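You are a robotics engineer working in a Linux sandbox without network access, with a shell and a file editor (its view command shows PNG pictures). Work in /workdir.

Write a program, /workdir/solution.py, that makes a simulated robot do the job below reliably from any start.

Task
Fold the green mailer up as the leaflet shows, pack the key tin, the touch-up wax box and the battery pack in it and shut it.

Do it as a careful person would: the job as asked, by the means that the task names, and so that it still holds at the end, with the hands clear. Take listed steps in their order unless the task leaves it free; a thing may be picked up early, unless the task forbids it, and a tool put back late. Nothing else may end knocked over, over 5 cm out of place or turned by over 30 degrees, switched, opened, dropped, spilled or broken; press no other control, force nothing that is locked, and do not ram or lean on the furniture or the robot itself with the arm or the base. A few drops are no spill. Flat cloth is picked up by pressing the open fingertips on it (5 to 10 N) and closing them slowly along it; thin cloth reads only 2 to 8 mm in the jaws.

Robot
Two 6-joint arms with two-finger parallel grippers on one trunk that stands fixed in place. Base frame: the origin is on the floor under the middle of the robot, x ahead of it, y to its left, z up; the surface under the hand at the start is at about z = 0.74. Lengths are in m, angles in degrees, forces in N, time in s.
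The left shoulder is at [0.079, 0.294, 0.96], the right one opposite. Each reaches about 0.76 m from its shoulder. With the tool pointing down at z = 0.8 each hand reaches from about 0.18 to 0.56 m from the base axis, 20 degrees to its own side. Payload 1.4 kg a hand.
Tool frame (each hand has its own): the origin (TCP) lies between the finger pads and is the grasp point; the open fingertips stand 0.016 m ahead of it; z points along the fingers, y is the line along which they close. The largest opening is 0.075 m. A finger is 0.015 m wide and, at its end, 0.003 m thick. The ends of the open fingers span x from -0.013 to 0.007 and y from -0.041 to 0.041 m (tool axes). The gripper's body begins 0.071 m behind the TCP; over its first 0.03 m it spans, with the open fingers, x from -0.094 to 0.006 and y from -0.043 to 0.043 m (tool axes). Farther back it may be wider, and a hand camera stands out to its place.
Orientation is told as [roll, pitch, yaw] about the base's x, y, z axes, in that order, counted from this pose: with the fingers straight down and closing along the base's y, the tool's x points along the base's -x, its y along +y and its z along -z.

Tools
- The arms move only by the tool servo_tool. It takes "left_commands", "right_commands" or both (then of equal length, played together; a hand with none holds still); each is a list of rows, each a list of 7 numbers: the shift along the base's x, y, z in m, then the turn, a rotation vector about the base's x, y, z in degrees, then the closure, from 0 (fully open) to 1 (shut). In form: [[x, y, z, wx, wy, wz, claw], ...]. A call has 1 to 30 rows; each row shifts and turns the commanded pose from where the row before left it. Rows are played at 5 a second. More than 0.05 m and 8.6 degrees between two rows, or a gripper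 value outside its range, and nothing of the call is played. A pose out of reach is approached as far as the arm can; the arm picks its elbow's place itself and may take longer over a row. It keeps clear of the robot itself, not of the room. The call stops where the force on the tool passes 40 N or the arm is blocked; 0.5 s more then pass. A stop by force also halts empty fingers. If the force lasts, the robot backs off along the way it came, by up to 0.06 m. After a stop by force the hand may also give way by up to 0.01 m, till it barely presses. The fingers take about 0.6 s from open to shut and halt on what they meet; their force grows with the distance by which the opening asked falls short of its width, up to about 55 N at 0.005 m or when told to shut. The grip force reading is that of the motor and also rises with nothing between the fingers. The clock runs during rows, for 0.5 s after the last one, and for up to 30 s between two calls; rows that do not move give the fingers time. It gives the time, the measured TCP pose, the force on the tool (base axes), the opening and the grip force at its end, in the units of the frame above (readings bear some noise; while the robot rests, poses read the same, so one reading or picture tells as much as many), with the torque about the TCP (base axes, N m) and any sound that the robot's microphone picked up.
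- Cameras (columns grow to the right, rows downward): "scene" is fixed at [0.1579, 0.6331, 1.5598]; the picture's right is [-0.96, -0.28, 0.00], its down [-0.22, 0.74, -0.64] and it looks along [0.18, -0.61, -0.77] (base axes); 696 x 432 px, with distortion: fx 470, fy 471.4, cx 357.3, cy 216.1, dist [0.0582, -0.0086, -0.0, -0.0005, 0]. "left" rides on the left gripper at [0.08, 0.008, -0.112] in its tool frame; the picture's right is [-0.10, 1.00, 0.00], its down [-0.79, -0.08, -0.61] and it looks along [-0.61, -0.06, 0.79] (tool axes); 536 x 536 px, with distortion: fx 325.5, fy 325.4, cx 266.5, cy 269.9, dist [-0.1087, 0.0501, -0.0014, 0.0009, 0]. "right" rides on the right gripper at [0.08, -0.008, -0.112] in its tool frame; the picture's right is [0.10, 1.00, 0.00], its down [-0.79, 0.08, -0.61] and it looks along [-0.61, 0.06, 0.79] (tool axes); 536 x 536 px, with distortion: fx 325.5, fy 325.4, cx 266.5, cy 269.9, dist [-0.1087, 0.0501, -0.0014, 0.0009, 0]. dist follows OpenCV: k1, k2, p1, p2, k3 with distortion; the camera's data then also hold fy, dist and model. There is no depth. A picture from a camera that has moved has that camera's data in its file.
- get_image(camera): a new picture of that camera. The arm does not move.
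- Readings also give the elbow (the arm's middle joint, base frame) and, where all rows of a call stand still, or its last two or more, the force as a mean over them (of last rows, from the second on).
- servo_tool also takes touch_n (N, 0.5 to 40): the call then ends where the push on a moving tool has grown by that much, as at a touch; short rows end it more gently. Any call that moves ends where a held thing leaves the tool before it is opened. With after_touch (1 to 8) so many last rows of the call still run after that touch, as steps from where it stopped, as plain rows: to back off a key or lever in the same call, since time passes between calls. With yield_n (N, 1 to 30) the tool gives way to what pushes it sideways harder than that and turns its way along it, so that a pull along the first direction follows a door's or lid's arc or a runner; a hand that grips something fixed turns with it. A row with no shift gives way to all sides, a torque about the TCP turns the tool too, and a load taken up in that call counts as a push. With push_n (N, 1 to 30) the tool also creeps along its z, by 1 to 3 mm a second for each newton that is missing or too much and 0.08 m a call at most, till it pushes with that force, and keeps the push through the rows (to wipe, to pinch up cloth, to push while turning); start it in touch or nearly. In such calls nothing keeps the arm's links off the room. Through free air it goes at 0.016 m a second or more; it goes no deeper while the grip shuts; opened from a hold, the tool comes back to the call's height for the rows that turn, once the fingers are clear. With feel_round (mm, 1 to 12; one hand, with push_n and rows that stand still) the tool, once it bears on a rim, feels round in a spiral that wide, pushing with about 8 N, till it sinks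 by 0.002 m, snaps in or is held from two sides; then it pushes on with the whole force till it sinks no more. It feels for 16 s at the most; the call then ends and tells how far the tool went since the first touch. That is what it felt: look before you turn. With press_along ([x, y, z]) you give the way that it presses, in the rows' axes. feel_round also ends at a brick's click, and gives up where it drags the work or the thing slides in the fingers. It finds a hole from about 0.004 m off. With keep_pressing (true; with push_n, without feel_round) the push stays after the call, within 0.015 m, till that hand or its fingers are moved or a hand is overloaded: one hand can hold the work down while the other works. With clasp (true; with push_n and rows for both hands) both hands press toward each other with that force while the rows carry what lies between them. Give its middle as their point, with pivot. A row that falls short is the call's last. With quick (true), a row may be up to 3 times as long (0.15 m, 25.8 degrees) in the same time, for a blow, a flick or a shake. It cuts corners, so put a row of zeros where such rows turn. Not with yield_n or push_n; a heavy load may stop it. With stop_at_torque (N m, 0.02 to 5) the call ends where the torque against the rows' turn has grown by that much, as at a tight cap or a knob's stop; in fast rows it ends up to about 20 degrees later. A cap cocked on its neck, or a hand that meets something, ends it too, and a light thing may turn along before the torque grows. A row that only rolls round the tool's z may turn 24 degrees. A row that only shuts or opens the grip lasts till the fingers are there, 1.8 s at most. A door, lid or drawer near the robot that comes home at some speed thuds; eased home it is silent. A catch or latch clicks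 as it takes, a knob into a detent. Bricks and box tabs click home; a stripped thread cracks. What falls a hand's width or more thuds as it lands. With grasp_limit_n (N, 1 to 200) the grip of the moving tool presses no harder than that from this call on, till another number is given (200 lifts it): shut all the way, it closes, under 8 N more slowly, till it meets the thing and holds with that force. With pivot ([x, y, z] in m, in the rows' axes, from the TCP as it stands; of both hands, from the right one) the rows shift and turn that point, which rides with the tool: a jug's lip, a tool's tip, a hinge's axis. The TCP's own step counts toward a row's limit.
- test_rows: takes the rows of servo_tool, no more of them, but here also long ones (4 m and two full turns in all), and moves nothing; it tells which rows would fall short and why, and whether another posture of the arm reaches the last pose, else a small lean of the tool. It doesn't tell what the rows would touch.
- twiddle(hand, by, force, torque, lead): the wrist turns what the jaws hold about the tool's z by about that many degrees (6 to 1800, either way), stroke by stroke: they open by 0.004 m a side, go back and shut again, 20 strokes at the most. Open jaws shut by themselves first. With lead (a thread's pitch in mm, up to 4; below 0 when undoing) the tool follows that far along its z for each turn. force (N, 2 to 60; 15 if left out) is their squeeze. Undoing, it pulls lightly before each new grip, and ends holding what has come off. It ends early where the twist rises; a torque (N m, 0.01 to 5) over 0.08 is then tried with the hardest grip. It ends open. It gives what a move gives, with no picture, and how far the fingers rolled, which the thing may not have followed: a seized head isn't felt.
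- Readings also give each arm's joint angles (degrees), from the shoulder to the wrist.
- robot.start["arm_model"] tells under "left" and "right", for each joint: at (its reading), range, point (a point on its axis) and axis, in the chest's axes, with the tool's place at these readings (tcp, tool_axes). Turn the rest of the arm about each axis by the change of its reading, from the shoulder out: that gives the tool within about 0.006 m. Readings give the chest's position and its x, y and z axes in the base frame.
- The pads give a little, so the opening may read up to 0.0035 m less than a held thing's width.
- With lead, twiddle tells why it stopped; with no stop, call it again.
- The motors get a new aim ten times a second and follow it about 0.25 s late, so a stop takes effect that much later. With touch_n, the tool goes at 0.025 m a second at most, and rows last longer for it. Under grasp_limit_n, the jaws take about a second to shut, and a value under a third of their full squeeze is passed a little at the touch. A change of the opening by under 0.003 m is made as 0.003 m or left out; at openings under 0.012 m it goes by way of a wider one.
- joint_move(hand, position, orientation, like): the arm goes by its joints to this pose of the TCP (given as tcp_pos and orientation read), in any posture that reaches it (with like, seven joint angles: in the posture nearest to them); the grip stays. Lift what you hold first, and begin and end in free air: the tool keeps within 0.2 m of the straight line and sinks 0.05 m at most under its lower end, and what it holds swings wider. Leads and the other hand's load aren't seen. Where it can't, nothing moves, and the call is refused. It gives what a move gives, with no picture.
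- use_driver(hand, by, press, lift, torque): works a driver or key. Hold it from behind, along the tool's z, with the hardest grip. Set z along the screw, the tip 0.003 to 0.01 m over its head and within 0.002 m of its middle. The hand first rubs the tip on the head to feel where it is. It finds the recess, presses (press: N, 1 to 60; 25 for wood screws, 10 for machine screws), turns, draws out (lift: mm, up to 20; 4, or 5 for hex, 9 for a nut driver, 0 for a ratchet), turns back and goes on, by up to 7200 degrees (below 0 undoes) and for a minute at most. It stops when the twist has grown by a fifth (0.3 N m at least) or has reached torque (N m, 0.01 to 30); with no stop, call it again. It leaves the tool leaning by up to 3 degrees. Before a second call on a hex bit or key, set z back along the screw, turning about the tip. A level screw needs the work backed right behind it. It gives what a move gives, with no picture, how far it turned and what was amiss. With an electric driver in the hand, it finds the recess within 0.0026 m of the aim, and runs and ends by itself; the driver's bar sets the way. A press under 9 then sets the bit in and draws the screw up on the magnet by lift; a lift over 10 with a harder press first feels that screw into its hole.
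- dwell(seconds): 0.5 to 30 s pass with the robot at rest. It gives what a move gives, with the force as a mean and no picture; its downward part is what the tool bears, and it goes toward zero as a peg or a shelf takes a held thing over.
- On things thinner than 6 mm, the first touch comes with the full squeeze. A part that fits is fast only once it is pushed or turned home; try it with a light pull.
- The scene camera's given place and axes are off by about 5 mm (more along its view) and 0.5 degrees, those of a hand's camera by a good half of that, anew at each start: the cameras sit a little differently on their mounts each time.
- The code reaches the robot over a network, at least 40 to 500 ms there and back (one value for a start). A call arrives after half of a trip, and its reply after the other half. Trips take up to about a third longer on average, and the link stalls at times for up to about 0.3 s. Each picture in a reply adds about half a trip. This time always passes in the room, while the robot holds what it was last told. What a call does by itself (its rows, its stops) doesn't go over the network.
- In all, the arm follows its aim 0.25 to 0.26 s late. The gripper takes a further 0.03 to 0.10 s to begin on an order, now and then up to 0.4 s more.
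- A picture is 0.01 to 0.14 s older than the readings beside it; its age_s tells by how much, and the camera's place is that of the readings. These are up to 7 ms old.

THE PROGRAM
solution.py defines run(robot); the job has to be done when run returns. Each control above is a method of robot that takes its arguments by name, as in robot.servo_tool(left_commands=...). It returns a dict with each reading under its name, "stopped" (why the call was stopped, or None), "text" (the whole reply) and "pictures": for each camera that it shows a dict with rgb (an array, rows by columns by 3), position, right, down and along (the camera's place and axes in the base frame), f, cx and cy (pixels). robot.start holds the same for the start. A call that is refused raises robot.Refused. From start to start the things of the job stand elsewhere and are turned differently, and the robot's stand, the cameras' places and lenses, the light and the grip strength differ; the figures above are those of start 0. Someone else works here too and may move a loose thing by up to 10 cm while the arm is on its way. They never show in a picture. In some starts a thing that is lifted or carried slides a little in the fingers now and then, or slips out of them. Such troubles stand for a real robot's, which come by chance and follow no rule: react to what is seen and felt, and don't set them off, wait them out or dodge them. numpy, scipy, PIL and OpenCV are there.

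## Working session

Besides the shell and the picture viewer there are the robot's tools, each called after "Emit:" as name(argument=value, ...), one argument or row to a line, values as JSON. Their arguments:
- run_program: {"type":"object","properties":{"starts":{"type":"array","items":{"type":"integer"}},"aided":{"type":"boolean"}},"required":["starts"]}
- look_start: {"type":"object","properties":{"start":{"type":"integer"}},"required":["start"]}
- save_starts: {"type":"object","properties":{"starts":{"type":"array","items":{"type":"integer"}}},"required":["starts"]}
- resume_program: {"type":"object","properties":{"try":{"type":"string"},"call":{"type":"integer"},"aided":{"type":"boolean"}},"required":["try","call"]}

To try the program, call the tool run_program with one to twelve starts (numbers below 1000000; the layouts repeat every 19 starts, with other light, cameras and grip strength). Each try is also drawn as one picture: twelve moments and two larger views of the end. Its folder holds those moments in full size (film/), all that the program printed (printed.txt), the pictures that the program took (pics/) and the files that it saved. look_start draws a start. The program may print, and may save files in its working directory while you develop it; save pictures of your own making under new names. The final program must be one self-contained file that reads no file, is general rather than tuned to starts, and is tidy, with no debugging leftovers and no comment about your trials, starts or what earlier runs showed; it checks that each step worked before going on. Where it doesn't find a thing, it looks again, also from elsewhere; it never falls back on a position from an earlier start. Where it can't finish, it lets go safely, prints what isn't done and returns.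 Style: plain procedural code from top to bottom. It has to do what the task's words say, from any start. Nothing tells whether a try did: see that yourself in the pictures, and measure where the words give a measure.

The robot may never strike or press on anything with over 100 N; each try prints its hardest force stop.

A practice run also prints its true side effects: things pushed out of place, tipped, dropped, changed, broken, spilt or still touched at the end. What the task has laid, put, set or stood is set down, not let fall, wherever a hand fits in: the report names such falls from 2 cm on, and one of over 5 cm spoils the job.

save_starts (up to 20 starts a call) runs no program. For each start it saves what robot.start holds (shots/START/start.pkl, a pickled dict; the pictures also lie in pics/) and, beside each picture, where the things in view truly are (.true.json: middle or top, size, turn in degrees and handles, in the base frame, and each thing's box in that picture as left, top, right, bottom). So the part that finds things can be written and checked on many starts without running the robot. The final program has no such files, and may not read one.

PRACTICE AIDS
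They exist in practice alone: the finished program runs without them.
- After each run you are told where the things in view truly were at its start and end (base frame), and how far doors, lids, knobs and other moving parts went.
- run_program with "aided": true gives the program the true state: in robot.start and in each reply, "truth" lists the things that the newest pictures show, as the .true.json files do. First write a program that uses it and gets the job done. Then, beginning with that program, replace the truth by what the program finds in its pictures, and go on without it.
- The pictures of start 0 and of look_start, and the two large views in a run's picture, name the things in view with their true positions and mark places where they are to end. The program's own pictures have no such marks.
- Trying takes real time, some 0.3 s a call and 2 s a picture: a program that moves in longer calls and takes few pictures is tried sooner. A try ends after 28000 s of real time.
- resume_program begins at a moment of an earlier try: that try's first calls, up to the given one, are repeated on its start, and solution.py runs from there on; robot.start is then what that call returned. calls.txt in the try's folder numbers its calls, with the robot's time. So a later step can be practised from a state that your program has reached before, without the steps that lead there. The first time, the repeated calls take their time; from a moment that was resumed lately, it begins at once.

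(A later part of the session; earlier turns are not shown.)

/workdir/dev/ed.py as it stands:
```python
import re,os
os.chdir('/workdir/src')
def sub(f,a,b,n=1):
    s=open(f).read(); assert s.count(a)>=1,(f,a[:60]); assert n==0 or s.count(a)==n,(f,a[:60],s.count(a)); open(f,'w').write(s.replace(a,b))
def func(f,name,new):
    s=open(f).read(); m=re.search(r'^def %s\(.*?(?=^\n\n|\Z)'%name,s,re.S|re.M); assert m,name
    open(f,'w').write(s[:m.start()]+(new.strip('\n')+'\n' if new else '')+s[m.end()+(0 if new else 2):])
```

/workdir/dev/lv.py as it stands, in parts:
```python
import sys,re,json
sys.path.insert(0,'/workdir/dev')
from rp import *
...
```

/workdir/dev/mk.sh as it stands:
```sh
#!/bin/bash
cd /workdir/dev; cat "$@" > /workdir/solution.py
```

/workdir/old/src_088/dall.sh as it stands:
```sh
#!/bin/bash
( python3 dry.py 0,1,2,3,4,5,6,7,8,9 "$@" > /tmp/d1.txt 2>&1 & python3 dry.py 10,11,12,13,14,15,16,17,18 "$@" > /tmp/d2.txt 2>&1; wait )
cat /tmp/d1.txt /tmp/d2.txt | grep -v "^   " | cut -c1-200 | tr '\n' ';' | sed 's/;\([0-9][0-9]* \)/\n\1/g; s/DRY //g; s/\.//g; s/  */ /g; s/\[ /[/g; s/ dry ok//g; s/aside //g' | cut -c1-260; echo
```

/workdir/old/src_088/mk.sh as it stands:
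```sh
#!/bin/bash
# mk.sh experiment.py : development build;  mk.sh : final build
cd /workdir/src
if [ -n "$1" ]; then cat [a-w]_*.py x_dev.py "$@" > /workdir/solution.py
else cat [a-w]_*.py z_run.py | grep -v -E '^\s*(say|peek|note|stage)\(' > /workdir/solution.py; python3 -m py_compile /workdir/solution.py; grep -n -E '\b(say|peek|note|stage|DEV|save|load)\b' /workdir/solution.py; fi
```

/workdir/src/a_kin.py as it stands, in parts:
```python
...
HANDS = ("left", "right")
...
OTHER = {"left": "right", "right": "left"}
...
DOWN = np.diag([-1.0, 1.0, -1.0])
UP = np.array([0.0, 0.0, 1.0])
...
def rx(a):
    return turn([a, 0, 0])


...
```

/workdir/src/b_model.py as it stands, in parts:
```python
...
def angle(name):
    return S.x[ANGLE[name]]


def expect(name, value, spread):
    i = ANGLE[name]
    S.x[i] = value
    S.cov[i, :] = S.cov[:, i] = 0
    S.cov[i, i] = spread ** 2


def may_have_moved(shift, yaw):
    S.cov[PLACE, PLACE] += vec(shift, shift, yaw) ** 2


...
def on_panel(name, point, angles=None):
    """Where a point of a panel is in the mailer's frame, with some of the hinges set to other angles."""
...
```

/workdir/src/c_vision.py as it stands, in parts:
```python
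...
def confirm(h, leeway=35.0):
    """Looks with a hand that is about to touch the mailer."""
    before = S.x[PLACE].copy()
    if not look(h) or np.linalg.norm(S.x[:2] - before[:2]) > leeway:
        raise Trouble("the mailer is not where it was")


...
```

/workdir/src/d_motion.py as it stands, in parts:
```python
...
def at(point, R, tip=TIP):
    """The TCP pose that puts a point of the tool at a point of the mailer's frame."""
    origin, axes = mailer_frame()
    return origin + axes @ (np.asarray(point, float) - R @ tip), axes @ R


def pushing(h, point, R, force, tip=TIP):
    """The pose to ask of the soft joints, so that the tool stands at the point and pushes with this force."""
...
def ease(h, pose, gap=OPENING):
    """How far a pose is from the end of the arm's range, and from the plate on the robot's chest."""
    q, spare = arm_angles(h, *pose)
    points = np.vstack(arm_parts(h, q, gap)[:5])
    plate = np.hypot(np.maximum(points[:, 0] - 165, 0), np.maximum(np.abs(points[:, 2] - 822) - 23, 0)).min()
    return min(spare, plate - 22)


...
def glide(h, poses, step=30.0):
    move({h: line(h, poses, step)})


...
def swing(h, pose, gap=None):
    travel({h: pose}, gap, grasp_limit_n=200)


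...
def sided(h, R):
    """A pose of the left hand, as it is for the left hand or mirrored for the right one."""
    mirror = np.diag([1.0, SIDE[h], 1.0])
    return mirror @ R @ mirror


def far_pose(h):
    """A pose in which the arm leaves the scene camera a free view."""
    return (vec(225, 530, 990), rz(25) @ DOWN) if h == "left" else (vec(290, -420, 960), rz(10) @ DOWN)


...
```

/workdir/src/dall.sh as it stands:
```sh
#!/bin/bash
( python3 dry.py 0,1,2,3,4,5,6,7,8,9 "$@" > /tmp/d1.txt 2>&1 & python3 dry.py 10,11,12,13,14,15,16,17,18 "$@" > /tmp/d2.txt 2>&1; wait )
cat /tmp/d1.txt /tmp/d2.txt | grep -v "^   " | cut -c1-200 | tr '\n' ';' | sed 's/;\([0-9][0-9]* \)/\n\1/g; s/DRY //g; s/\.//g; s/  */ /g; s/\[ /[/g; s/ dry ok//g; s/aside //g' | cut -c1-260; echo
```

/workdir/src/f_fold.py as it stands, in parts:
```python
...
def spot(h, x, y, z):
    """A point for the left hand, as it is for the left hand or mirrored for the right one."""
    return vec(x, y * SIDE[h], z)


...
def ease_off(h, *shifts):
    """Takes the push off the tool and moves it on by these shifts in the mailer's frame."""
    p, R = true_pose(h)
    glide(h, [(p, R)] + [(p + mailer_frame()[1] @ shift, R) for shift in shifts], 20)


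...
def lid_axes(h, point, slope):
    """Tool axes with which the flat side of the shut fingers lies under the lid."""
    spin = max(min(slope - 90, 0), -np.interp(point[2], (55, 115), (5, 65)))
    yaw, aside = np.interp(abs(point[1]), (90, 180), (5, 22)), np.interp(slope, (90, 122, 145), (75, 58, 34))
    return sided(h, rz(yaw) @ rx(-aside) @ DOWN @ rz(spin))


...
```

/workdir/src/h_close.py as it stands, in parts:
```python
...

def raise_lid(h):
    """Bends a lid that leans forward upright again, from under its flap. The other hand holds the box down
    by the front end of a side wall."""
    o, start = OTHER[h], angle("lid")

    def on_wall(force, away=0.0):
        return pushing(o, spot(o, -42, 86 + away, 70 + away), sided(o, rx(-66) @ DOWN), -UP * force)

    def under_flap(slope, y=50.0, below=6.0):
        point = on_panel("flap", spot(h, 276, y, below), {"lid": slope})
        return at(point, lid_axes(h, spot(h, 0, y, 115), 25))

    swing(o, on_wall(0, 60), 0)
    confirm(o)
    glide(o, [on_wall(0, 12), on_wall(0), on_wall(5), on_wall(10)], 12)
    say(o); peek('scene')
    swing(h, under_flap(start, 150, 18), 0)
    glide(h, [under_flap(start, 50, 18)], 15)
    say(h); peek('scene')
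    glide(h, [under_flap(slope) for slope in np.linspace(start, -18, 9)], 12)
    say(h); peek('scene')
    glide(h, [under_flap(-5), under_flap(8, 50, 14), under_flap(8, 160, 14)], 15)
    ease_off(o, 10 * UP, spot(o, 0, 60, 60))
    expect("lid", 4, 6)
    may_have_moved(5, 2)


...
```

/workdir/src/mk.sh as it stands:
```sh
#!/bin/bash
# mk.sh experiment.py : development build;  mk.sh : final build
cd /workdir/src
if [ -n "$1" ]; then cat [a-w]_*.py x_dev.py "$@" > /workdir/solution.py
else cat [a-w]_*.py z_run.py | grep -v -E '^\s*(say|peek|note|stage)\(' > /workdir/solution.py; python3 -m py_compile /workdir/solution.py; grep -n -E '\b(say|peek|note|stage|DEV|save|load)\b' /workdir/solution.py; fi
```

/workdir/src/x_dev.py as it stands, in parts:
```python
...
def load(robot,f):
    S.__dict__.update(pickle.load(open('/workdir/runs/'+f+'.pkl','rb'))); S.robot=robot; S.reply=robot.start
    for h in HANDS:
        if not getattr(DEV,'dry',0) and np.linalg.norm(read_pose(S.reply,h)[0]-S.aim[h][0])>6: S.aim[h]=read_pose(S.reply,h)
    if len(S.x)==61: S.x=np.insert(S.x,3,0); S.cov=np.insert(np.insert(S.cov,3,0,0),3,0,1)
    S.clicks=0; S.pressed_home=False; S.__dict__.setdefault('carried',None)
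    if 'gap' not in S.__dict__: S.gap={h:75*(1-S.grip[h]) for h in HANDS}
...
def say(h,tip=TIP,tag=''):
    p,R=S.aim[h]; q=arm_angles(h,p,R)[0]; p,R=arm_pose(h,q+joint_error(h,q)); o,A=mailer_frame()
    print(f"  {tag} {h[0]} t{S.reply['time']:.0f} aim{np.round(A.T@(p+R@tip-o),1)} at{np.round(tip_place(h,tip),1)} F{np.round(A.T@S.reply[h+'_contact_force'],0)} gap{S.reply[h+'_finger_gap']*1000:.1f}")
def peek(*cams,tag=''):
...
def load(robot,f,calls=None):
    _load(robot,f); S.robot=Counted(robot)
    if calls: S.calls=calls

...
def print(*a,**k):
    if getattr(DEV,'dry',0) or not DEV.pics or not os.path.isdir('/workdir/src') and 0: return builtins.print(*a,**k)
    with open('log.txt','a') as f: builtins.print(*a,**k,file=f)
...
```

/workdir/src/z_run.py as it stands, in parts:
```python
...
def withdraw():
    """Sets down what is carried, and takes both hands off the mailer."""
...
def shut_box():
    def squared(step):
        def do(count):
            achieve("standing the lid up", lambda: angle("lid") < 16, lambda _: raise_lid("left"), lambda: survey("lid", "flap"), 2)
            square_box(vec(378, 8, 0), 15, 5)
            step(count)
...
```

```bash
cd /workdir/src; cat x_dev.py; cat f_fold.py
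```

```text
# ---------------------------------------------------------------- development only
import pickle, os
np.set_printoptions(precision=2,suppress=True,linewidth=190)
TN={'front wall':'front','back wall':'back','lid':'lid','tuck flap':'flap'}
for a in HANDS:
    for k,v in {'front ear':'front ear','back ear':'back ear','outer wall':'outer','wall top':'top','inner wall':'inner','lid wing':'wing'}.items(): TN[a+' '+k]=a+' '+v
def short(n): return n if ' ' not in n else n[0].upper()+''.join(w[0] for w in n.split()[1:]) if 'ear' in n else n[0].upper()+n.split()[1][:3]
def overlay(shot,scale=1):
    im=(255*(np.clip(shot.rgb,0,255)/255)**.75*(.6+.4*shot.clear[...,None])).astype(np.uint8)
    im=cv2.resize(im,None,fx=scale,fy=scale)
    px,ac,pan,J=visible_edges(shot,S.x,np.ones(len(NAMES),bool))
    if len(px):
        ok=edge_profile(shot,px,ac,1)[0].max(1)>.45
        for p,o in zip(px,ok): cv2.circle(im,tuple(np.rint((p+.5)*scale-.5).astype(int)),1,(255,255,0) if o else (255,0,0),-1)
    return im if shot.name=='scene' else im[::-1,::-1][int(100*scale):]
def save(n): pickle.dump({k:v for k,v in S.__dict__.items() if k not in('robot','views')},open(n+'.pkl','wb'))
def load(robot,f):
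    S.__dict__.update(pickle.load(open('/workdir/runs/'+f+'.pkl','rb'))); S.robot=robot; S.reply=robot.start
    for h in HANDS:
        if not getattr(DEV,'dry',0) and np.linalg.norm(read_pose(S.reply,h)[0]-S.aim[h][0])>6: S.aim[h]=read_pose(S.reply,h)
    if len(S.x)==61: S.x=np.insert(S.x,3,0); S.cov=np.insert(np.insert(S.cov,3,0,0),3,0,1)
    S.clicks=0; S.pressed_home=False; S.__dict__.setdefault('carried',None)
    if 'gap' not in S.__dict__: S.gap={h:75*(1-S.grip[h]) for h in HANDS}
DEV=SimpleNamespace(log=[],n=0,truth={},quiet=False,pics=True,cheat=False,last={})
_make,_track,_play=make_shot,track,play
def make_shot(reply,name):
    DEV.truth={t['name']:t for t in reply.get('truth',[])}; DEV.reply=reply
    shot=_make(reply,name); shot.truth=DEV.truth; return shot
def track(shots,enough):
    unsure=[n for n in NAMES[1:] if S.cov[ANGLE[n],ANGLE[n]]>15**2]
    x0=S.x.copy(); c0=S.cov.copy(); h=shots[0].name
    tip=lambda: tip_place(h) if h in HANDS else S.x[:3].copy()
    a=tip(); q=_track(shots,enough); DEV.n+=1; truth={}
    for shot in shots: truth.update(shot.truth)
    T={TN[n[13:]]:t['now'] for n,t in truth.items() if n[13:] in TN and 'now' in t}; m=truth.get('green mailer')
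    txt=' '.join(f"{short(n)}={angle(n):.0f}"+(f"/{T[n]:.0f}" if n in T and abs(T[n]-angle(n))>1.5 else '') for n in NAMES[1:] if n in T and (abs(T[n]-x0[ANGLE[n]])>3.5 or abs(angle(n)-x0[ANGLE[n]])>3.5 or n in(unsure or{})) or n not in T and n in (unsure or {}))
    if not DEV.quiet: print(f" #{DEV.n} {''.join(s.name[0] for s in shots)} t{S.reply['time']:.0f} {S.found.sum():.0f}/{S.shown.sum():.0f}{'' if q else ' FAIL'} d{np.round(tip()-a).astype(int)} box{np.round(S.x[:3]).astype(int)}"+(f" T[{m['centre'][0]*1000:.0f} {m['centre'][1]*1000:.0f} {m['yaw']+90:.0f}]"+(f" tilt{m['tilt']}" if m['tilt'] else '') if m else ''),txt)
    if DEV.cheat:
        for n,v in T.items(): expect(n,v,1.5)
    if DEV.pics:
        cv2.imwrite(f'o{DEV.n:03d}.jpg',np.hstack([cv2.resize(im,(im.shape[1]*432//im.shape[0],432)) for im in map(overlay,shots)])[...,::-1])
        pickle.dump((x0,c0,dict(S.seen_at),{k:v for k,v in S.reply.items() if k!='pictures'},[(s.name,s.lens,s.q,s.gap) for s in shots],unsure,truth),open(f'o{DEV.n:03d}.pkl','wb'))
    return q
def play(paths,**o):
    ok=_play(paths,**o); r=S.reply
    if ok and DEV.pics: DEV.log.append((dict(S.aim),{k:v for k,v in r.items() if k not in('pictures','truth','text')})); pickle.dump(DEV.log,open('log.pkl','wb'))
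    extra={k:v for k,v in r.items() if k not in S.robot.start and k not in('truth',) and 'allow a turn' not in k and 'mean force' not in k and 'so far' not in k and 'stopped in' not in k}
    if not ok or extra: print(' !!',r['time'],str(r['stopped'])[:70],str(extra)[:160])
    return ok
def say(h,tip=TIP,tag=''):
    p,R=S.aim[h]; q=arm_angles(h,p,R)[0]; p,R=arm_pose(h,q+joint_error(h,q)); o,A=mailer_frame()
    print(f"  {tag} {h[0]} t{S.reply['time']:.0f} aim{np.round(A.T@(p+R@tip-o),1)} at{np.round(tip_place(h,tip),1)} F{np.round(A.T@S.reply[h+'_contact_force'],0)} gap{S.reply[h+'_finger_gap']*1000:.1f}")
def peek(*cams,tag=''):
    T={}
    for c in cams:
        r=S.robot.get_image(camera=c); T.update({t['name']:t for t in r.get('truth',[])}); k=str(r.get('heard')).count('click'); S.clicks+=k
        if k: print(' !! peek click')
    m=T.get('green mailer',{})
    if DEV.cheat and tag=='set':
        for n,t in T.items():
            if n[13:] in TN and 'now' in t: expect(TN[n[13:]],t['now'],1.5)
    now={short(TN[n[13:]]):t['now'] for n,t in sorted(T.items()) if n[13:] in TN and 'now' in t}
    if m: now.update(x=m['centre'][0]*1000,y=m['centre'][1]*1000,yaw=m['yaw']+90,tilt=m['tilt'])
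    new={k:v for k,v in now.items() if abs(v-DEV.last.get(k,0))>1.5}; DEV.last.update(new)
    print('  TRUE',tag,' '.join(f"{k}={v:.0f}" for k,v in new.items()))
_save=save
def save(n): _save(n); print('SAVED',n,S.calls)
class Counted:
    def __init__(s,r): s.r=r; s.start=r.start; s.Refused=r.Refused
    def __getattr__(s,k):
        def f(**a): S.calls+=1; return getattr(s.r,k)(**a)
        return f
_begin,_load=begin,load
def begin(robot): _begin(robot); S.robot=Counted(robot); S.calls=0
def load(robot,f,calls=None):
    _load(robot,f); S.robot=Counted(robot)
    if calls: S.calls=calls

import builtins
def print(*a,**k):
    if getattr(DEV,'dry',0) or not DEV.pics or not os.path.isdir('/workdir/src') and 0: return builtins.print(*a,**k)
    with open('log.txt','a') as f: builtins.print(*a,**k,file=f)
def stage(aim):
    print('== DONE',aim,'t',S.reply['time'],'call',S.calls); _save('c%d'%S.calls) if DEV.pics else 0
def note(thing,fits):
    t=DEV.truth.get(thing.name); p=max(fits,key=lambda f:f[1])
    if p[1]>.45 and p[3] is thing: print('   ',thing.name[:3],np.round(p[0]).astype(int),' '.join(f'{f[1]:.2f}' for f in fits),*([np.round([t['centre'][0]*1000,t['centre'][1]*1000,t['yaw']]).astype(int)] if t else []))


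# ---------------------------------------------------------------- folding

PALM = vec(6, 0, -71)


def spot(h, x, y, z):
    """A point for the left hand, as it is for the left hand or mirrored for the right one."""
    return vec(x, y * SIDE[h], z)


def slide(h, points, R, tip=TIP, step=30.0):
    glide(h, [at(point, R, tip) for point in points], step)


def hover(h, point, R):
    """Brings the shut fingers over a point of the mailer. Gives the tool axes, leaned as far as the arm needs."""
    R = mailer_frame()[1].T @ leaned(h, at(point, R))[1]
    swing(h, at(point + vec(-30, 0, 95), R), 0)
    return R


def press(h, point, R, force):
    point = vec(*point[:2], CARD + 3)
    glide(h, [at(point + vec(-14, 0, 37), R), at(point + 9 * UP, R)]
          + [pushing(h, point, R, -UP * force * k) for k in (0, 0.15, 0.4, 0.7, 1)], 20)
    say(h)
    if tip_place(h)[2] > 22:
        raise Trouble("the %s hand could not press the mailer down" % h)
    may_have_moved(3, 1)


def hold(h, point, R, force=22.0):
    """Presses the mailer onto the table with the shut fingers."""
    R = hover(h, point, R)
    confirm(h)
    press(h, point, R, force)
    return R


def ease_off(h, *shifts):
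    """Takes the push off the tool and moves it on by these shifts in the mailer's frame."""
    p, R = true_pose(h)
    glide(h, [(p, R)] + [(p + mailer_frame()[1] @ shift, R) for shift in shifts], 20)


def back_out(h, distance=90.0):
    p, R = true_pose(h)
    glide(h, [(p + 2 * UP, R), (p + 10 * UP - distance * R[:, 2], R)], 25)


def slide_blank(goal):
    """Slides the flat blank to the goal under the fingers of both hands, which lean the way that they go."""
    start, force = S.x[PLACE].copy(), 10
    points = {h: spot(h, np.clip(365 - (start[0] + goal[0]) / 2, -40, 95), 80, CARD + 3) for h in HANDS}
    ways = {h: unit(np.diff(placed(points[h][None], np.array([start, goal])), axis=0)[0, 0]) for h in HANDS}
    axes = {h: hold(h, points[h], turn(9 * np.cross(UP, ways[h] @ rz(start[2]))) @ upright(h, 0, 4), force) for h in HANDS}

    def pose(h, ahead=0):
        return pushing(h, points[h] + ahead, axes[h], force * (0.55 * ways[h] @ mailer_frame()[1] - UP))

    poses = {h: [] for h in HANDS}
    for k in np.linspace(0, 1, 9)[1:]:
        S.x[PLACE] = start + (goal - start) * k
        for h in HANDS:
            poses[h].append(pose(h))
    if play({h: line(h, poses[h], 60) for h in HANDS}):
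        say('left'); say('right')
        play({h: line(h, [pose(h, np.clip(points[h] - tip_place(h), -20, 20) * [1, 1, 0])], 5) for h in HANDS})
    say('left'); say('right')
    left, right = (tip_place(h) - points[h] for h in HANDS)
    S.x[PLACE] += *(mailer_frame()[1] @ (left + right) / 2)[:2], (right - left)[0] / 160 / RAD
    move({h: line(h, [true_pose(h), (true_pose(h)[0] + 70 * UP, true_pose(h)[1])]) for h in HANDS})
    may_have_moved(15, 5)


def pry(h, edge, out, length, R, finger, top, preload=25.0, gap=46.0):
    """Presses one pad against the edge of a flat panel and carries the edge up by friction, which leaves the
    panel standing open a little."""
    tip = pad(finger, gap)
    swing(h, at(edge + 8 * out + 60 * UP, R, tip), gap)
    slide(h, [edge + 8 * out + 14 * UP], R, tip)
    may_have_moved(1.5, 0.5)
    confirm(h)
    slide(h, [edge + 5 * out + 5 * UP, edge + 5 * out - 4 * UP], R, tip, 5)
    say(h, tip)
    slide(h, [edge + out * (5 - (preload + 5) * k / 6) + UP * (k / 2 - 4) for k in range(1, 7)], R, tip)
    say(h, tip)
    path = [edge - out * preload + UP * z for z in np.arange(-0.3, 3.5, 0.7)]
    path += [edge + out * (length * (np.cos(a * RAD) - 1) - preload) + UP * length * np.sin(a * RAD)
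             for a in np.linspace(6, top, 13)]
    slide(h, path, R, tip)
    say(h, tip); peek(h)
    ease_off(h, 0.6 * length * out - 0.1 * length * UP, 0.6 * length * out + 30 * UP)
    may_have_moved(5, 2)


def raise_handle(h):
    """Bends up the inner wall of one side, while the other hand holds the blank next to it."""
    swing(h, far_pose(h))
    hold(OTHER[h], spot(h, 16, 118, 0), sided(h, ry(-5) @ rx(40) @ DOWN), 15)
    pry(h, spot(h, 0, 229.6, 0), spot(h, 0, 1, 0), 65, sided(h, rx(-16) @ DOWN), SIDE[h], 65)
    expect(h + " top", 2, 2)
    expect(h + " inner", 31, 4)
    back_out(OTHER[h])


def take_handle(h):
    """Stands the inner wall upright between the jaws and grips it."""
    R, outer = sided(h, rx(-25) @ DOWN), pad(SIDE[h], OPENING)
    end = on_panel(h + " inner", spot(h, 0, 229.6, 0))
    start = spot(h, 22, abs(end[1]) + 12, 0)
    swing(h, at(start + 80 * UP, R, outer), OPENING)
    confirm(h)
    slide(h, [start + 8 * UP], R, outer)
    glide(h, [(*at(spot(h, 22, y, z), R, pad(SIDE[h], gap)), gap) for y, z, gap in ((202, 9, 50), (178, 15, 10))], 8)
    squeeze(h, 200)
    if S.reply[h + "_finger_gap"] < 0.001:
        raise Trouble("the side wall is not held")


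def tilted(point, tilt, pivot=-122.0):
    """A point of the blank, when the blank is tilted up about a line across it."""
    return vec(pivot, 0, 0) + ry(-tilt) @ (point - vec(pivot, 0, 0))


def handle_pose(h, tilt, slope=65):
    """The hand's pose on the handle, for a tilt of the blank and a slope of the handle."""
    R = sided(h, rx(slope - 90) @ DOWN)
    return at(tilted(spot(h, 22, 166.5, 3) - 16 * R[:, 2], tilt), ry(-tilt) @ R)


def move_by_handle(h, goal, tilt):
    """Slides the mailer to the goal by the gripped wall and tilts its far end up on the way."""
    start, poses = S.x[PLACE].copy(), []
    for k in np.linspace(0.1, 1, 10):
        S.x[PLACE] = start + (goal - start) * k
        poses.append(handle_pose(h, tilt * k ** 0.6))
    glide(h, poses, 12)


def drop_handle(h, tilt):
    p, R = handle_pose(h, tilt, 45)
    glide(h, [(p, R), (p, R, 20), (p - 15 * R[:, 2], R, 40), (p - 80 * R[:, 2], R)], 12)
    expect(h + " top", 2, 2)
    expect(h + " inner", 32, 3)


def fetch_blank(h, goal):
    take_handle(h)
    move_by_handle(h, goal, 0)
    drop_handle(h, 0)
    may_have_moved(10, 4)


def lid_axes(h, point, slope):
    """Tool axes with which the flat side of the shut fingers lies under the lid."""
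    spin = max(min(slope - 90, 0), -np.interp(point[2], (55, 115), (5, 65)))
    yaw, aside = np.interp(abs(point[1]), (90, 180), (5, 22)), np.interp(slope, (90, 122, 145), (75, 58, 34))
    return sided(h, rz(yaw) @ rx(-aside) @ DOWN @ rz(spin))


def lid_pose(h, point, slope):
    return at(point, lid_axes(h, point, slope))


def polar(h, hinge, slope, radius, y):
    """A point at this slope and distance from a hinge across the blank."""
    return spot(h, hinge + radius * np.cos(slope * RAD), y, HALF_CARD + radius * np.sin(slope * RAD))


def across(h, back, aside):
    """Tool axes with the jaws closing along the mailer's x, leaning toward the robot and to the hand's side."""
    return sided(h, ry(-back) @ rx(-aside) @ rz(-90) @ DOWN)


def prop_lid(h, goal):
    """Brings the blank to the goal and leaves it tilted, with its lid on the other hand's fingers."""
    o = OTHER[h]
    take_handle(h)
    move_by_handle(h, goal, 39)
    say(h); peek(h)
    if S.reply[h + "_finger_gap"] < 0.001:
        raise Trouble("the side wall is not held")
    swing(o, lid_pose(o, spot(o, 140, 182, 100), 90), 0)
    glide(o, [lid_pose(o, spot(o, x, y, z), 28) for x, y, z in ((142, 175, 72), (148, 68, 72), (135, 68, 115), (128, 68, 140))], 15)
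    say(o); peek('scene')
    drop_handle(h, 32)
    S.x[PLACE] += -20, 0, -6 * SIDE[h]
    expect("base", 25, 2.5)
    may_have_moved(15, 4)


def crease_front(h):
    """Holds the front wall down while the other hand lifts all the rest."""
    o = OTHER[h]
    point = spot(h, -84, 30, 0)
    R = hover(h, point, across(h, 14, 12))
    if not track([take(h)], 0.26):
        raise Trouble("the mailer's front edge is not in sight")
    expect("base", 0, 0)
    S.x[0] += 8
    press(h, point, R, 22)
    peek(h, 'scene')
    glide(o, [lid_pose(o, polar(o, -59, a, 235, 68), a + 10) for a in range(36, 85, 6)], 15)
    say(o); peek('scene')
    glide(o, [lid_pose(o, polar(o, -59, a, 235, 68), a + 10) for a in range(78, 29, -6)], 20)
    back_out(h, 80)
    peek('scene')


def crease_moment(angle, rest=0.0):
    """What the crease of the front or back wall takes to be bent to an angle from where it rests, in N mm.
    Far over, the ears bear on the side walls and add to it."""
    return 10.5 * np.clip(angle - rest, 0, 20 + 0.38 * (angle - 20)) + np.interp(angle, (138, 150), (0, 250))


def press_base(h):
    """Presses the tilted base flat, which bends the back wall up over the other hand's fingers."""
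    point = spot(h, -16, 45, 0)
    press(h, point, hover(h, point, across(h, 24, 20)), 22)
    may_have_moved(10, 3)
    expect("back", 52, 6)
    expect("front", 36, 4)
    expect("lid", 6, 4)
    expect(OTHER[h] + " wing", 10, 6)


def slope_of(h, hinge, tip=TIP):
    x, _, z = tip_place(h, tip)
    return np.arctan2(z - 7, x - hinge) / RAD


def sweep_lid(h, first, most, last):
    """Pushes the lid over the base from behind, and lets it come back. Far over, the fingers slide down
    to the back wall, which spares the lid's crease."""
    def pose(a, moment):
        radius = np.interp(a, (60, 105, 122, 138), (135, 120, 90, 52))
        point = polar(h, 59, a + np.interp(a, (118, 138), (3, -6)), radius, 60)
        way = ry(-a) @ vec(-np.interp(a, (110, 125, 139, 147), (0, 0.6, 0.6, 0.3)), 0, 1)
        return pushing(h, point, lid_axes(h, point, a), way * moment / radius)

    done = push(h, [pose(a, crease_moment(a, first - 10)) for a in np.arange(most, first, -4)[::-1]], 14)
    say(h, tag=f'{slope_of(h, 59):.0f}'); peek('scene')
    if done and most > 140 and slope_of(h, 59) < most - 2:
        push(h, [pose(most, crease_moment(most) + 250)], 4)
        say(h, tag=f'{slope_of(h, 59):.0f}'); peek('scene')
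    glide(h, [pose(a, 0.6 * crease_moment(a, 0.62 * (most - 20))) for a in np.arange(last, min(most, 138), 7)[::-1]], 20)


def press_handle(h):
    R = sided(h, rx(-25) @ DOWN)
    glide(h, [pushing(h, spot(h, 22, 166.5, 3) - 16 * R[:, 2], R, -UP * force) for force in (0, 8, 16, 24)], 12)


def start_back(h, goal):
    """Bends the back wall half way up, and leaves the other hand's fingers behind the lid."""
    prop_lid(h, goal + [8, 6 * SIDE[h], 2 * SIDE[h]])
    crease_front(h)
    press_base(h)
    sweep_lid(OTHER[h], angle("back"), 102, 42)
    expect("back", 51, 6)
    expect("lid", 2, 3)
    back_out(h, 80)
    may_have_moved(3, 1)
    confirm(h, 65)


def fold_back(h, goal, most):
    """Sweeps the lid far over the base with the other hand, so that the back wall springs back to upright."""
    o = OTHER[h]
    if angle("back") < 30:
        start_back(h, goal)
    else:
        if not near(goal, 35, 12):
            fetch_blank(h, goal)
            survey()
        behind = max(angle("back") - 20, 27)
        swing(o, lid_pose(o, polar(o, 59, behind, 135, 195), 90), 0)
        glide(o, [lid_pose(o, polar(o, 59, behind, 135, 60), behind)], 18)
    take_handle(h)
    press_handle(h)
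    say(h); peek(h)
    sweep_lid(o, min(angle("back"), 60), most, 66)
    expect("back", 80, 5)
    expect("lid", 4, 6)
    expect(o + " wing", 3, 4)
    for side in HANDS:
        expect(side + " back ear", -12, 5)
    glide(o, [lid_pose(o, polar(o, 59, 62, 135, 195), 90)], 18)
    swing(o, far_pose(o))
    S.x[PLACE] += -10, -12 * SIDE[h], 0
    move_by_handle(h, goal + [0, 0, 5 * SIDE[h]], 0)
    drop_handle(h, 0)
    may_have_moved(12, 5)


def fold_front(h, force):
    """Sweeps the front wall far over the base, so that it springs back to upright."""
    o, start, R, tip = OTHER[h], angle("front"), across(h, 20, 33), pad(-SIDE[h], 30)

    def pose(a, moment, away=0.0):
        radius = 44
        point = polar(h, -59, 180 - a, radius, 42) if a > 70 else polar(h, -59, 180 - a, 63, 52) + 19 * R[:, 2]
        normal = vec(np.sin(a * RAD), 0, np.cos(a * RAD))
        return pushing(h, point - normal * HALF_CARD - vec(away, 0, 0), R, normal * moment / radius, tip)

    hold(o, spot(o, 25, 55, 0), across(o, 16, 30), 25)
    p, axes = pose(start, 0, 14)
    swing(h, (p + 60 * UP, axes), 30)
    confirm(h)
    if push(h, [pose(start, 0, 14)] + [pose(a, crease_moment(a, start)) for a in np.linspace(start, 153, 21)], 12):
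        say(h, tip, f'{180 - slope_of(h, -59, tip):.0f}'); peek(h)
        push(h, [pose(158, force * 44)], 4)
    expect("front", 80, 5)
    may_have_bent(4, "back")
    for side in HANDS:
        expect(side + " front ear", -20, 5)
    say(h, tip, f'{180 - slope_of(h, -59, tip):.0f}'); peek(h)
    p, axes = pose(72, 0, 6)
    glide(h, [pose(a, 0.6 * crease_moment(a, 90)) for a in np.linspace(145, 80, 8)] + [(p, axes), (p + 60 * UP, axes)], 14)
    may_have_moved(8, 3)
    back_out(o)


def front_grip(h, above=0.0):
    return at(on_panel("front", spot(h, -101 - above, 42, 0)), across(h, np.clip(90 - angle("front"), 5, 22), 25))


def shift_box(goal):
    """Slides the box to the goal by its standing front wall."""
    h = "left" if ease("left", front_grip("left")) > min(ease("right", front_grip("right")), 12) else "right"
    swing(OTHER[h], far_pose(OTHER[h]))
    swing(h, front_grip(h, 75), 40)
    confirm(h)
    glide(h, [front_grip(h, 45), front_grip(h)], 20)
    set_gap(h, 0, grasp_limit_n=40)
    start, poses = S.x[PLACE].copy(), []
    for k in np.linspace(0, 1, 6):
        S.x[PLACE] = start + (goal - start) * k
        poses.append(front_grip(h))
    glide(h, poses, 12)
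    say(h)
    let_go(h, 36, 70)
    may_have_moved(6, 2)


def upright(h, back=25.0, aside=0.0):
    """Tool axes with the jaws closing along the mailer's y, leaning away from the lid and to the hand's side."""
    return sided(h, rx(-aside) @ ry(-back) @ DOWN)


def is_locked(h):
    return angle(h + " outer") > 80


def fold_ears(h, most, enough):
    """Sweeps the two ears of one side far in, so that they spring back to about square. The finger's height
    keeps a loose wall short of upright meanwhile, or the ear would dig into the card below it."""
    loose = not is_locked(OTHER[h])
    for wall, s, back, aside in (("front", -1, 10, 36), ("back", 1, 20 if loose else 26, 51)):
        ear = "%s %s ear" % (h, wall)
        if angle(ear) >= enough:
            continue

        def pose(e, force, slope, radius=45.0, away=0.0):
            angles = {ear: e, wall: slope}
            point, behind = (on_panel(ear, spot(h, s * 89, 95.1 + radius, -d - away), angles) for d in (7, 8))
            R = across(h, back, np.interp(e, (60, 115), (aside, 33)))
            return pushing(h, vec(*point[:2], max(point[2], 29)), R, (point - behind) * force)

        start, slope = min(angle(ear), 25), angle(wall)
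        p, axes = pose(start, 0, slope, 75, 19 + 7 * s)
        swing(h, (p + 50 * UP, axes), 0)
        confirm(h)
        glide(h, [pose(start, 0, slope, 75, 19 + 7 * s), pose(start, 0, slope, 46, 18 + 5 * s)], 14)
        glide(h, [pose(e, np.interp(e - start, (0, 25), (0, 4)), np.interp(e, (20, 80), (87, 80)) if loose else slope)
                  for e in np.linspace(start, most, 15)], 12)
        say(h); peek(h)
        expect(ear, 75, 6)
        if loose:
            expect(wall, 73 - 5 * s, 6)
        p, axes = pose(62, 0, 84, 44, 6)
        glide(h, [pose(e, np.interp(e, (80, most), (0, 3)), 86) for e in np.linspace(most - 12, 72, 6)]
              + [(p, axes), (p + spot(h, -15, 20, 70), axes)], 14)
        may_have_moved(3, 1)
        peek(h)


def press_ear(h, wall):
    """Grips an ear and presses it down, which stands its wall upright. The jaws follow the ear's own direction,
    or they would turn the whole box."""
    s, ear = 1 if wall == "back" else -1, "%s %s ear" % (h, wall)

    def pose(slope, force, back=0.0):
        angles = {wall: slope, ear: min(angle(ear), 79) if back else 79}
        R = sided(h, rz(-11 * s)) @ upright(h, 29 + s * (slope - 70) / 2, 4)
        return pushing(h, on_panel(ear, spot(h, s * 88, 139, 0), angles) - back * R[:, 2], R, -UP * force)

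    start = angle(wall)
    glide(h, [(*pose(start, 0, 55), 60), pose(start, 0, 25), pose(start, 0)], 20)
    set_gap(h, 0, grasp_limit_n=30)
    if S.reply[h + "_finger_gap"] < 0.001:
        raise Trouble("the %s is not held" % ear)
    glide(h, [pose(a, force) for a, force in zip(np.linspace(start, 92, 5), (0, 3, 6, 9, 11))], 8)
    say(h); peek(h)


def let_go(h, gap=36.0, distance=50.0):
    p, R = true_pose(h)
    glide(h, [(p, R), (p, R, gap), (p, R), (p + distance * UP, R)], 25)


def roll_pose(h, y, z, roll, gap, inward=0.0, up=0.0):
    R = upright(h, np.interp(y, (100, 180), (42, 24)), roll)
    return (*pushing(h, spot(h, 18, y, z), R, spot(h, 0, -inward, up), pad(-SIDE[h], gap)), gap)


def raise_side(h):
    """Raises a side wall from under its outer crease and turns its inner half loosely over the ears."""
    swing(h, roll_pose(h, 245, 75, 45, 0)[:2], 0)
    confirm(h)
    glide(h, [roll_pose(h, y, z, 45, 0) for y, z in ((243, 12), (190, 9), (178, 11))], 14)
    glide(h, [roll_pose(h, *row) for row in (
        (170, 30, 45, 0, 1, 1), (157, 51, 42, 0, 1, 1), (143, 67, 40, 20, 1, 1),
        (112, 86, 40, 60), (85, 98, 40, 75), (61, 99, 39, 75), (55, 84, 31, 62), (53, 66, 16, 54), (53, 58, 8, 50))], 8)
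    expect(h + " outer", 50, 10)


def lock_side(h):
    """Pinches the two halves of a side wall together and presses their ridge down with the gripper's palm,
    till the tabs click into their slots."""
    def palm(force):
        return push(h, [pushing(h, spot(h, -45, 95.5, 66), upright(h, 46), -UP * force, PALM)], 6)

    glide(h, [roll_pose(h, *row) for row in ((55, 48, 0, 46), (62, 38, 0, 39), (74, 31, 0, 28), (82, 28, 0, 22))], 5)
    say(h); peek(h)
    for forces in ((0, 14, 24, 31, 37), (31, 37, 43), (31, 37, 43), (37, 43, 49)):
        squeeze(h, 200)
        say(h, tag='pinch'); peek(h)
        if S.reply[h + "_finger_gap"] < 0.0065:
            raise Trouble("the side wall has not come round its ears")
        squeeze(h, 7)
        for force in forces:
            if (S.clicks and force > 24) or not palm(force):
                break
            say(h, PALM); peek(h)
        if S.clicks:
            break
        palm(24)
    may_have_moved(4, 2)


def side_grip(h, force=0.0, above=0.0):
    return pushing(h, spot(h, 5, 95, 26 + above), upright(h, 28), -UP * force)


def hold_side(h):
    """Grips a locked side wall and presses it down."""
    swing(h, side_grip(h, above=80), 40)
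    confirm(h)
    glide(h, [side_grip(h, above=55), side_grip(h)], 20)
    set_gap(h, 0, grasp_limit_n=40)
    glide(h, [side_grip(h, force) for force in (6, 14)], 10)


def roll_side(h):
    """Rolls a side wall over its ears and locks it. For the first side the other hand stands the end walls
    upright by their other ears; for the second the first side does."""
    o = OTHER[h]
    first = not is_locked(o)
    if first:
        hold(o, spot(o, 0, 40, 0), upright(o, 25, 5))
    else:
        hold_side(o)
    raise_side(h)
    say(h); peek(h)
    if first:
        back_out(o, 100)
        press_ear(o, "front")
        let_go(o)
        press_ear(o, "back")
    lock_side(h)
    let_go(o, 36, 70)
    let_go(h, 36, 70)
```

```bash
cd /workdir/src; python3 - <<'E'
import sys; sys.path.insert(0,'/workdir/dev')
from ed import *
func('h_close.py','raise_lid','''def raise_lid():
    """Bends a lid that leans forward upright again, from under its flap. The other hand holds the box down
    by the front end of a side wall."""
    def under_flap(h, slope, y=50.0, below=6.0):
        point = on_panel("flap", spot(h, 276, y, below), {"lid": slope})
        return at(point, lid_axes(h, spot(h, 0, max(y, 115), 115), 25))

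    start = angle("lid")
    h = max(HANDS, key=lambda hand: ease(hand, under_flap(hand, start), 0))
    o = OTHER[h]

    def on_wall(force, away=0.0):
        return pushing(o, spot(o, -42, 86 + away, 70 + away), sided(o, rx(-66) @ DOWN), -UP * force)

    swing(h, far_pose(h))
    swing(o, on_wall(0, 60), 0)
    confirm(o)
    glide(o, [on_wall(0, 12), on_wall(0), on_wall(5), on_wall(10)], 12)
    say(o); peek('scene')
    swing(h, under_flap(h, start, 150, 18), 0)
    glide(h, [under_flap(h, start, 50, 18)], 15)
    say(h); peek('scene')
    glide(h, [under_flap(h, slope) for slope in np.linspace(start, -18, 9)], 12)
    say(h); peek('scene')
    glide(h, [under_flap(h, -5), under_flap(h, 8, 50, 14), under_flap(h, 8, 160, 14)], 15)
    ease_off(o, 10 * UP, spot(o, 0, 60, 60))
    expect("lid", 4, 6)
    may_have_moved(5, 2)
''')
sub('z_run.py','lambda _: raise_lid("left")','lambda _: raise_lid()')
E
cat > e9.py <<'E'
def run(robot):
    load(robot,'088_start318/c473',473)
    try:
        shut_box(); print('SHUT')
    except (Trouble, robot.Refused) as t:
        print('Not done',t); withdraw()
E
ls ../runs/088_start318/*.pkl | grep '/c'; grep -n -A40 'DONE folding the wings' ../runs/088_start318/log.txt | cut -c1-170 | head -70; sed -n 470,500p ../runs/088_start318/calls.txt | cut -c1-100
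```

```text
../runs/088_start318/c106.pkl
../runs/088_start318/c155.pkl
../runs/088_start318/c173.pkl
../runs/088_start318/c183.pkl
../runs/088_start318/c207.pkl
../runs/088_start318/c231.pkl
../runs/088_start318/c276.pkl
../runs/088_start318/c286.pkl
../runs/088_start318/c303.pkl
../runs/088_start318/c334.pkl
../runs/088_start318/c353.pkl
../runs/088_start318/c382.pkl
../runs/088_start318/c401.pkl
../runs/088_start318/c414.pkl
../runs/088_start318/c433.pkl
../runs/088_start318/c463.pkl
../runs/088_start318/c473.pkl
../runs/088_start318/c68.pkl
../runs/088_start318/c87.pkl
256:== DONE folding the wings t 698.4 call 463
257- #70 l t706 48/56 d[0 1 0] box[405  22  -1] T[410 33 0] Ltop=95/89
258-   l t713 aim[-59.5  42.   43.4] at[-57.8  41.5  40.9] F[ 4. -1. -0.] gap2.7
259- #71 lr t718 277/326 d[-2 -2  0] box[383  10   1] T[387 20 2] Ltop=96/89 Rfe=84/90 Rtop=96/80 Rinn=90/99
260-== DONE squaring the box up t 717.7 call 473
261- #72 l t722 86/119 d[ 1  0 -2] box[382  10   1] T[387 20 2] Ltop=96/89 Rfe=84/90 Rtop=96/80 Rinn=90/99
262-   l t726 aim[ 38.9 -13.6 173.3] at[ 38.8 -13.  171. ] F[ 6. -1.  1.] gap74.8
263-  TRUE  Lwin=103 lid=6 Rwin=99 flap=66 x=387 y=20
264-   l t728 aim[ 30.8  -9.1 163.5] at[ 28.8 -10.3 163.3] F[ 6. -1.  1.] gap71.8
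265-  TRUE  lid=8 flap=80
266-   l t729 aim[ 25.2  -3.9 151.9] at[ 24.   -6.1 153.5] F[ 4. -2.  2.] gap68.9
267-  TRUE  flap=95
268-   l t731 aim[ 25.1  -0.2 141.5] at[ 22.1  -4.8 145. ] F[ 7. -2.  2.] gap66.1
269-  TRUE  lid=10 flap=105
270-   l t732 aim[ 28.5   3.3 129.5] at[ 23.1  -4.2 140.4] F[-6.  1.  8.] gap56.9
271-  TRUE  lid=8 flap=115 x=382
272-   l t736 aim[ 29.2   6.3 122.3] at[ 17.5  -5.8 141.3] F[-7. -1. 11.] gap50.6
273-  TRUE  lid=12 x=378 y=18 yaw=1
274- #73 r t736 145/201 d[10 -2  0] box[375  11   0] T[378 18 1] lid=13 flap=117 Ltop=95/89 Rfe=84/90 Rtop=96/80
275-   l t739 aim[  8.5   3.9 119.7] at[  6.   -7.1 131.2] F[ 2. -1. 10.] gap50.6
276-  TRUE  lid=27
277-   l t740 aim[ -7.5   2.7 111.5] at[ -5.9  -7.6 120.3] F[ 1. -0.  8.] gap50.2
278-  TRUE  lid=38
279-   l t743 aim[-18.8   2.5 100.3] at[-14.9  -5.3 105.8] F[-0. -3.  1.] gap49.8
280-  TRUE  lid=56 flap=104 x=387 y=22
281-   l t744 aim[-27.    2.8  88.2] at[-20.9  -5.6  97.6] F[ 0.  0. 10.] gap50.0
282-  TRUE  lid=60
283-   l t746 aim[-31.1   3.6  75.4] at[-20.   -9.2  93.5] F[-2.  5. 14.] gap50.4
284-  TRUE  front=91 flap=107 x=389 y=20
285-   l t748 aim[-48.3   6.6  72.1] at[-22.2  -9.   92.6] F[0. 1. 9.] gap57.1
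286-  TRUE  front=89 Rtop=80 flap=101
287-   l t749 aim[-55.2   9.2  68.4] at[-41.8   2.6  74.4] F[-2.  1.  5.] gap64.0
288-  TRUE  lid=84 flap=60 x=384 y=25
289-   l t750 aim[-60.1  11.3  63.8] at[-46.1   1.7  74.3] F[-5.  6. 19.] gap74.8
290-  TRUE  front=91 lid=86 flap=49
291- #74 lrlr t756 740/1000 d[-1 -3  0] box[378  15   1] T[382 25 2] lid=48 flap=55 Lfe=84/90 Ltop=96/88 Rtop=96/79 Rinn=90/100
292- #75 l t767 51/67 d[-1  0  0] box[378  15   1] T[381 25 2] Rtop=96/79 Rinn=90/100
293-   l t771 aim[-34.3  -3.  127.4] at[-36.1  -0.6 125.9] F[-1.  1.  2.] gap67.0
294-  TRUE  lid=51 flap=63 x=380
295-   l t772 aim[-28.   -2.4 122.7] at[-30.3  -0.  120.5] F[1. 0. 2.] gap67.0
296-  TRUE  lid=56 flap=66
470 714.9 s servo_tool
471 717.7 s servo_tool
472 717.7 s get_image
473 717.9 s get_image
474 720.1 s servo_tool
475 722.2 s servo_tool
476 722.3 s get_image
477 724.9 s servo_tool
478 726.3 s servo_tool
479 726.4 s get_image
480 727.6 s servo_tool
481 727.7 s get_image
482 729.1 s servo_tool
483 729.1 s get_image
484 731.1 s servo_tool
485 731.2 s get_image
486 732.5 s servo_tool
487 732.5 s get_image
488 734.0 s servo_tool
489 735.5 s servo_tool
490 735.6 s get_image
491 735.7 s get_image
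492 738.7 s servo_tool
493 738.8 s get_image
494 740.2 s servo_tool
495 740.3 s get_image
496 742.2 s servo_tool
497 743.0 s servo_tool
498 743.1 s get_image
499 744.5 s servo_tool
500 744.6 s get_image
```

```bash
cd /workdir/src; ./mk.sh z_run.py; timeout 500 ./dall.sh; ./mk.sh z_run.py e9.py
```

```text
0 628 305;tou [475 -162 -1] [516 -162 0];bat [265 -217 80] [484 -226 0]
1 648 311;bat [559 -300 115] [556 -328 0];pull tou [633 -272 -86] [584 -255 -86];pull tou [584 -255 -86] [535 -238 -86];tou [633 -272 -86] [532 -240 0]
2 604 297;key [283 321 159] [356 358 0];bat [311 -276 158] [356 -306 0]
3 629 304;tou [478 -200 99] [516 -224 0];key [537 262 -125] [540 264 0]
4 630 305;key [389 256 -6] [492 296 0];bat [558 -108 126] [500 -288 0]
5 638 306;key [561 175 -81] [548 216 0];tou [254 -253 150] [484 -312 0]
6 597 288;key [649 240 -57] [548 238 0]
7 626 305;key [444 263 -27] [492 296 0];bat [281 -386 176] [356 -376 0]
8 626 303;key [437 300 98] [492 326 0];tou [473 -161 15] [524 -162 0]
9 610 289
10 632 306;key [493 276 50] [508 280 0];tou [393 -243 -107] [396 -312 0]
11 629 305;tou [592 -139 19] [548 -216 0];bat [508 -135 75] [508 -280 0]
12 626 304;key [425 297 59] [428 352 0];bat [340 -290 -138] [540 -272 0]
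13 650 308;pull key [701 202 -72] [666 241 -72];pull key [666 241 -72] [631 279 -72];pull key [631 279 -72] [596 318 -72];key [701 202 -72] [548 334 0]
14 629 303;bat [332 -146 -42] [516 -202 0];tou [583 -169 126] [420 -178 0]
15 579 278
16 647 309;key [462 174 67] [508 216 0];pull tou [586 -296 82] [544 -265 82];tou [586 -296 82] [548 -264 0]
17 620 297;bat [334 -269 -168] [484 -228 0]
18 624 304;tou [470 -107 175] [516 -138 0];bat [427 -229 -115] [428 -282 0];
```

Emit:
resume_program(
  try="088_start318",
  call=473,
  aided=true,
)

```text
start 318: the program ran to its end; ended at 775 s after 55 calls; force stops 0; side effects: none; picture: runs/089_start318/film.png
truly, at the start (base frame, m): green mailer middle [0.418, 0.091, 0.741], turned -86.0 degrees; key tin middle [0.619, 0.364, 0.748], turned -122.0 degrees; green mailer inside top [0.422, 0.092, 0.743], turned -86.0 degrees; touch-up wax box middle [0.583, -0.168, 0.748], turned 126.0 degrees; battery pack middle [0.332, -0.145, 0.749], turned -42.0 degrees; green mailer left front ear middle [0.32, 0.206, 0.741], turned to -0.0 degrees (shut 90.0, open 0.0); green mailer right front ear middle [0.338, -0.036, 0.741], turned to -0.0 degrees (shut 90.0, open 0.0); green mailer left outer wall middle [0.409, 0.221, 0.741], turned to -0.0 degrees (shut 90.0, open 0.0); green mailer left wall top middle [0.406, 0.256, 0.741], turned to 0.0 degrees (shut 90.0, open 0.0); green mailer left inner wall middle [0.404, 0.29, 0.741], turned to 0.0 degrees (shut 90.0, open 0.0); green mailer right inner wall middle [0.433, -0.107, 0.741], turned to 0.0 degrees (shut 90.0, open 0.0); green mailer right wall top middle [0.43, -0.073, 0.741], turned to 0.0 degrees (shut 90.0, open 0.0); green mailer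 front wall middle [0.328, 0.085, 0.741], turned to 0.0 degrees (shut 90.0, open 0.0); green mailer right outer wall middle [0.428, -0.038, 0.741], turned to -0.0 degrees (shut 90.0, open 0.0); green mailer left back ear middle [0.498, 0.219, 0.741], turned to 0.0 degrees (shut 90.0, open 0.0); green mailer back wall middle [0.509, 0.098, 0.741], turned to -0.0 degrees (shut 90.0, open 0.0)
truly, at the end (base frame, m): green mailer middle [0.389, 0.025, 0.741], turned -88.0 degrees; green mailer left wall top middle [0.386, 0.12, 0.805], turned to 88.3 degrees (shut 90.0, open 0.0); green mailer right wall top middle [0.392, -0.07, 0.805], turned to 79.7 degrees (shut 90.0, open 0.0); green mailer left lid wing middle [0.387, 0.106, 0.779], turned to 102.8 degrees (shut 90.0, open 0.0); green mailer left outer wall middle [0.386, 0.123, 0.773], turned to 89.6 degrees (shut 90.0, open 0.0); green mailer right lid wing middle [0.392, -0.059, 0.779], turned to 98.8 degrees (shut 90.0, open 0.0); green mailer left inner wall middle [0.386, 0.116, 0.774], turned to 91.0 degrees (shut 90.0, open 0.0); green mailer right inner wall middle [0.392, -0.067, 0.775], turned to 99.6 degrees (shut 90.0, open 0.0); green mailer right outer wall middle [0.392, -0.074, 0.773], turned to 89.6 degrees (shut 90.0, open 0.0); green mailer lid middle [0.39, 0.025, 0.802], turned to 91.5 degrees (shut 90.0, open 0.0); green mailer front wall middle [0.33, 0.023, 0.773], turned to 89.2 degrees (shut 90.0, open 0.0); green mailer tuck flap middle [0.333, 0.023, 0.772], turned to 88.1 degrees (shut 90.0, open 0.0); green mailer back wall middle [0.447, 0.026, 0.773], turned to 90.8 degrees (shut 90.0, open 0.0)
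truly, parts that move: green mailer left front ear turns from 90 (shut) to 0 (open) degrees: -0 at the start, -68.8 to 152.2 on the way, 89.5 at the end; green mailer right front ear turns from 90 (shut) to 0 (open) degrees: -0 at the start, -68.8 to 145.7 on the way, 89.5 at the end; green mailer left outer wall turns from 90 (shut) to 0 (open) degrees: -0 at the start, -1 to 90.5 on the way, 89.6 at the end; green mailer left wall top turns from 90 (shut) to 0 (open) degrees: 0 at the start, -1.2 to 89.7 on the way, 88.3 at the end; green mailer left inner wall turns from 90 (shut) to 0 (open) degrees: 0 at the start, 0 to 135.7 on the way, 91 at the end; green mailer right inner wall turns from 90 (shut) to 0 (open) degrees: 0 at the start, 0 to 130 on the way, 99.6 at the end; green mailer right wall top turns from 90 (shut) to 0 (open) degrees: 0 at the start, 0 to 83 on the way, 79.7 at the end; green mailer front wall turns from 90 (shut) to 0 (open) degrees: 0 at the start, 0 to 158.4 on the way, 89.2 at the end
```

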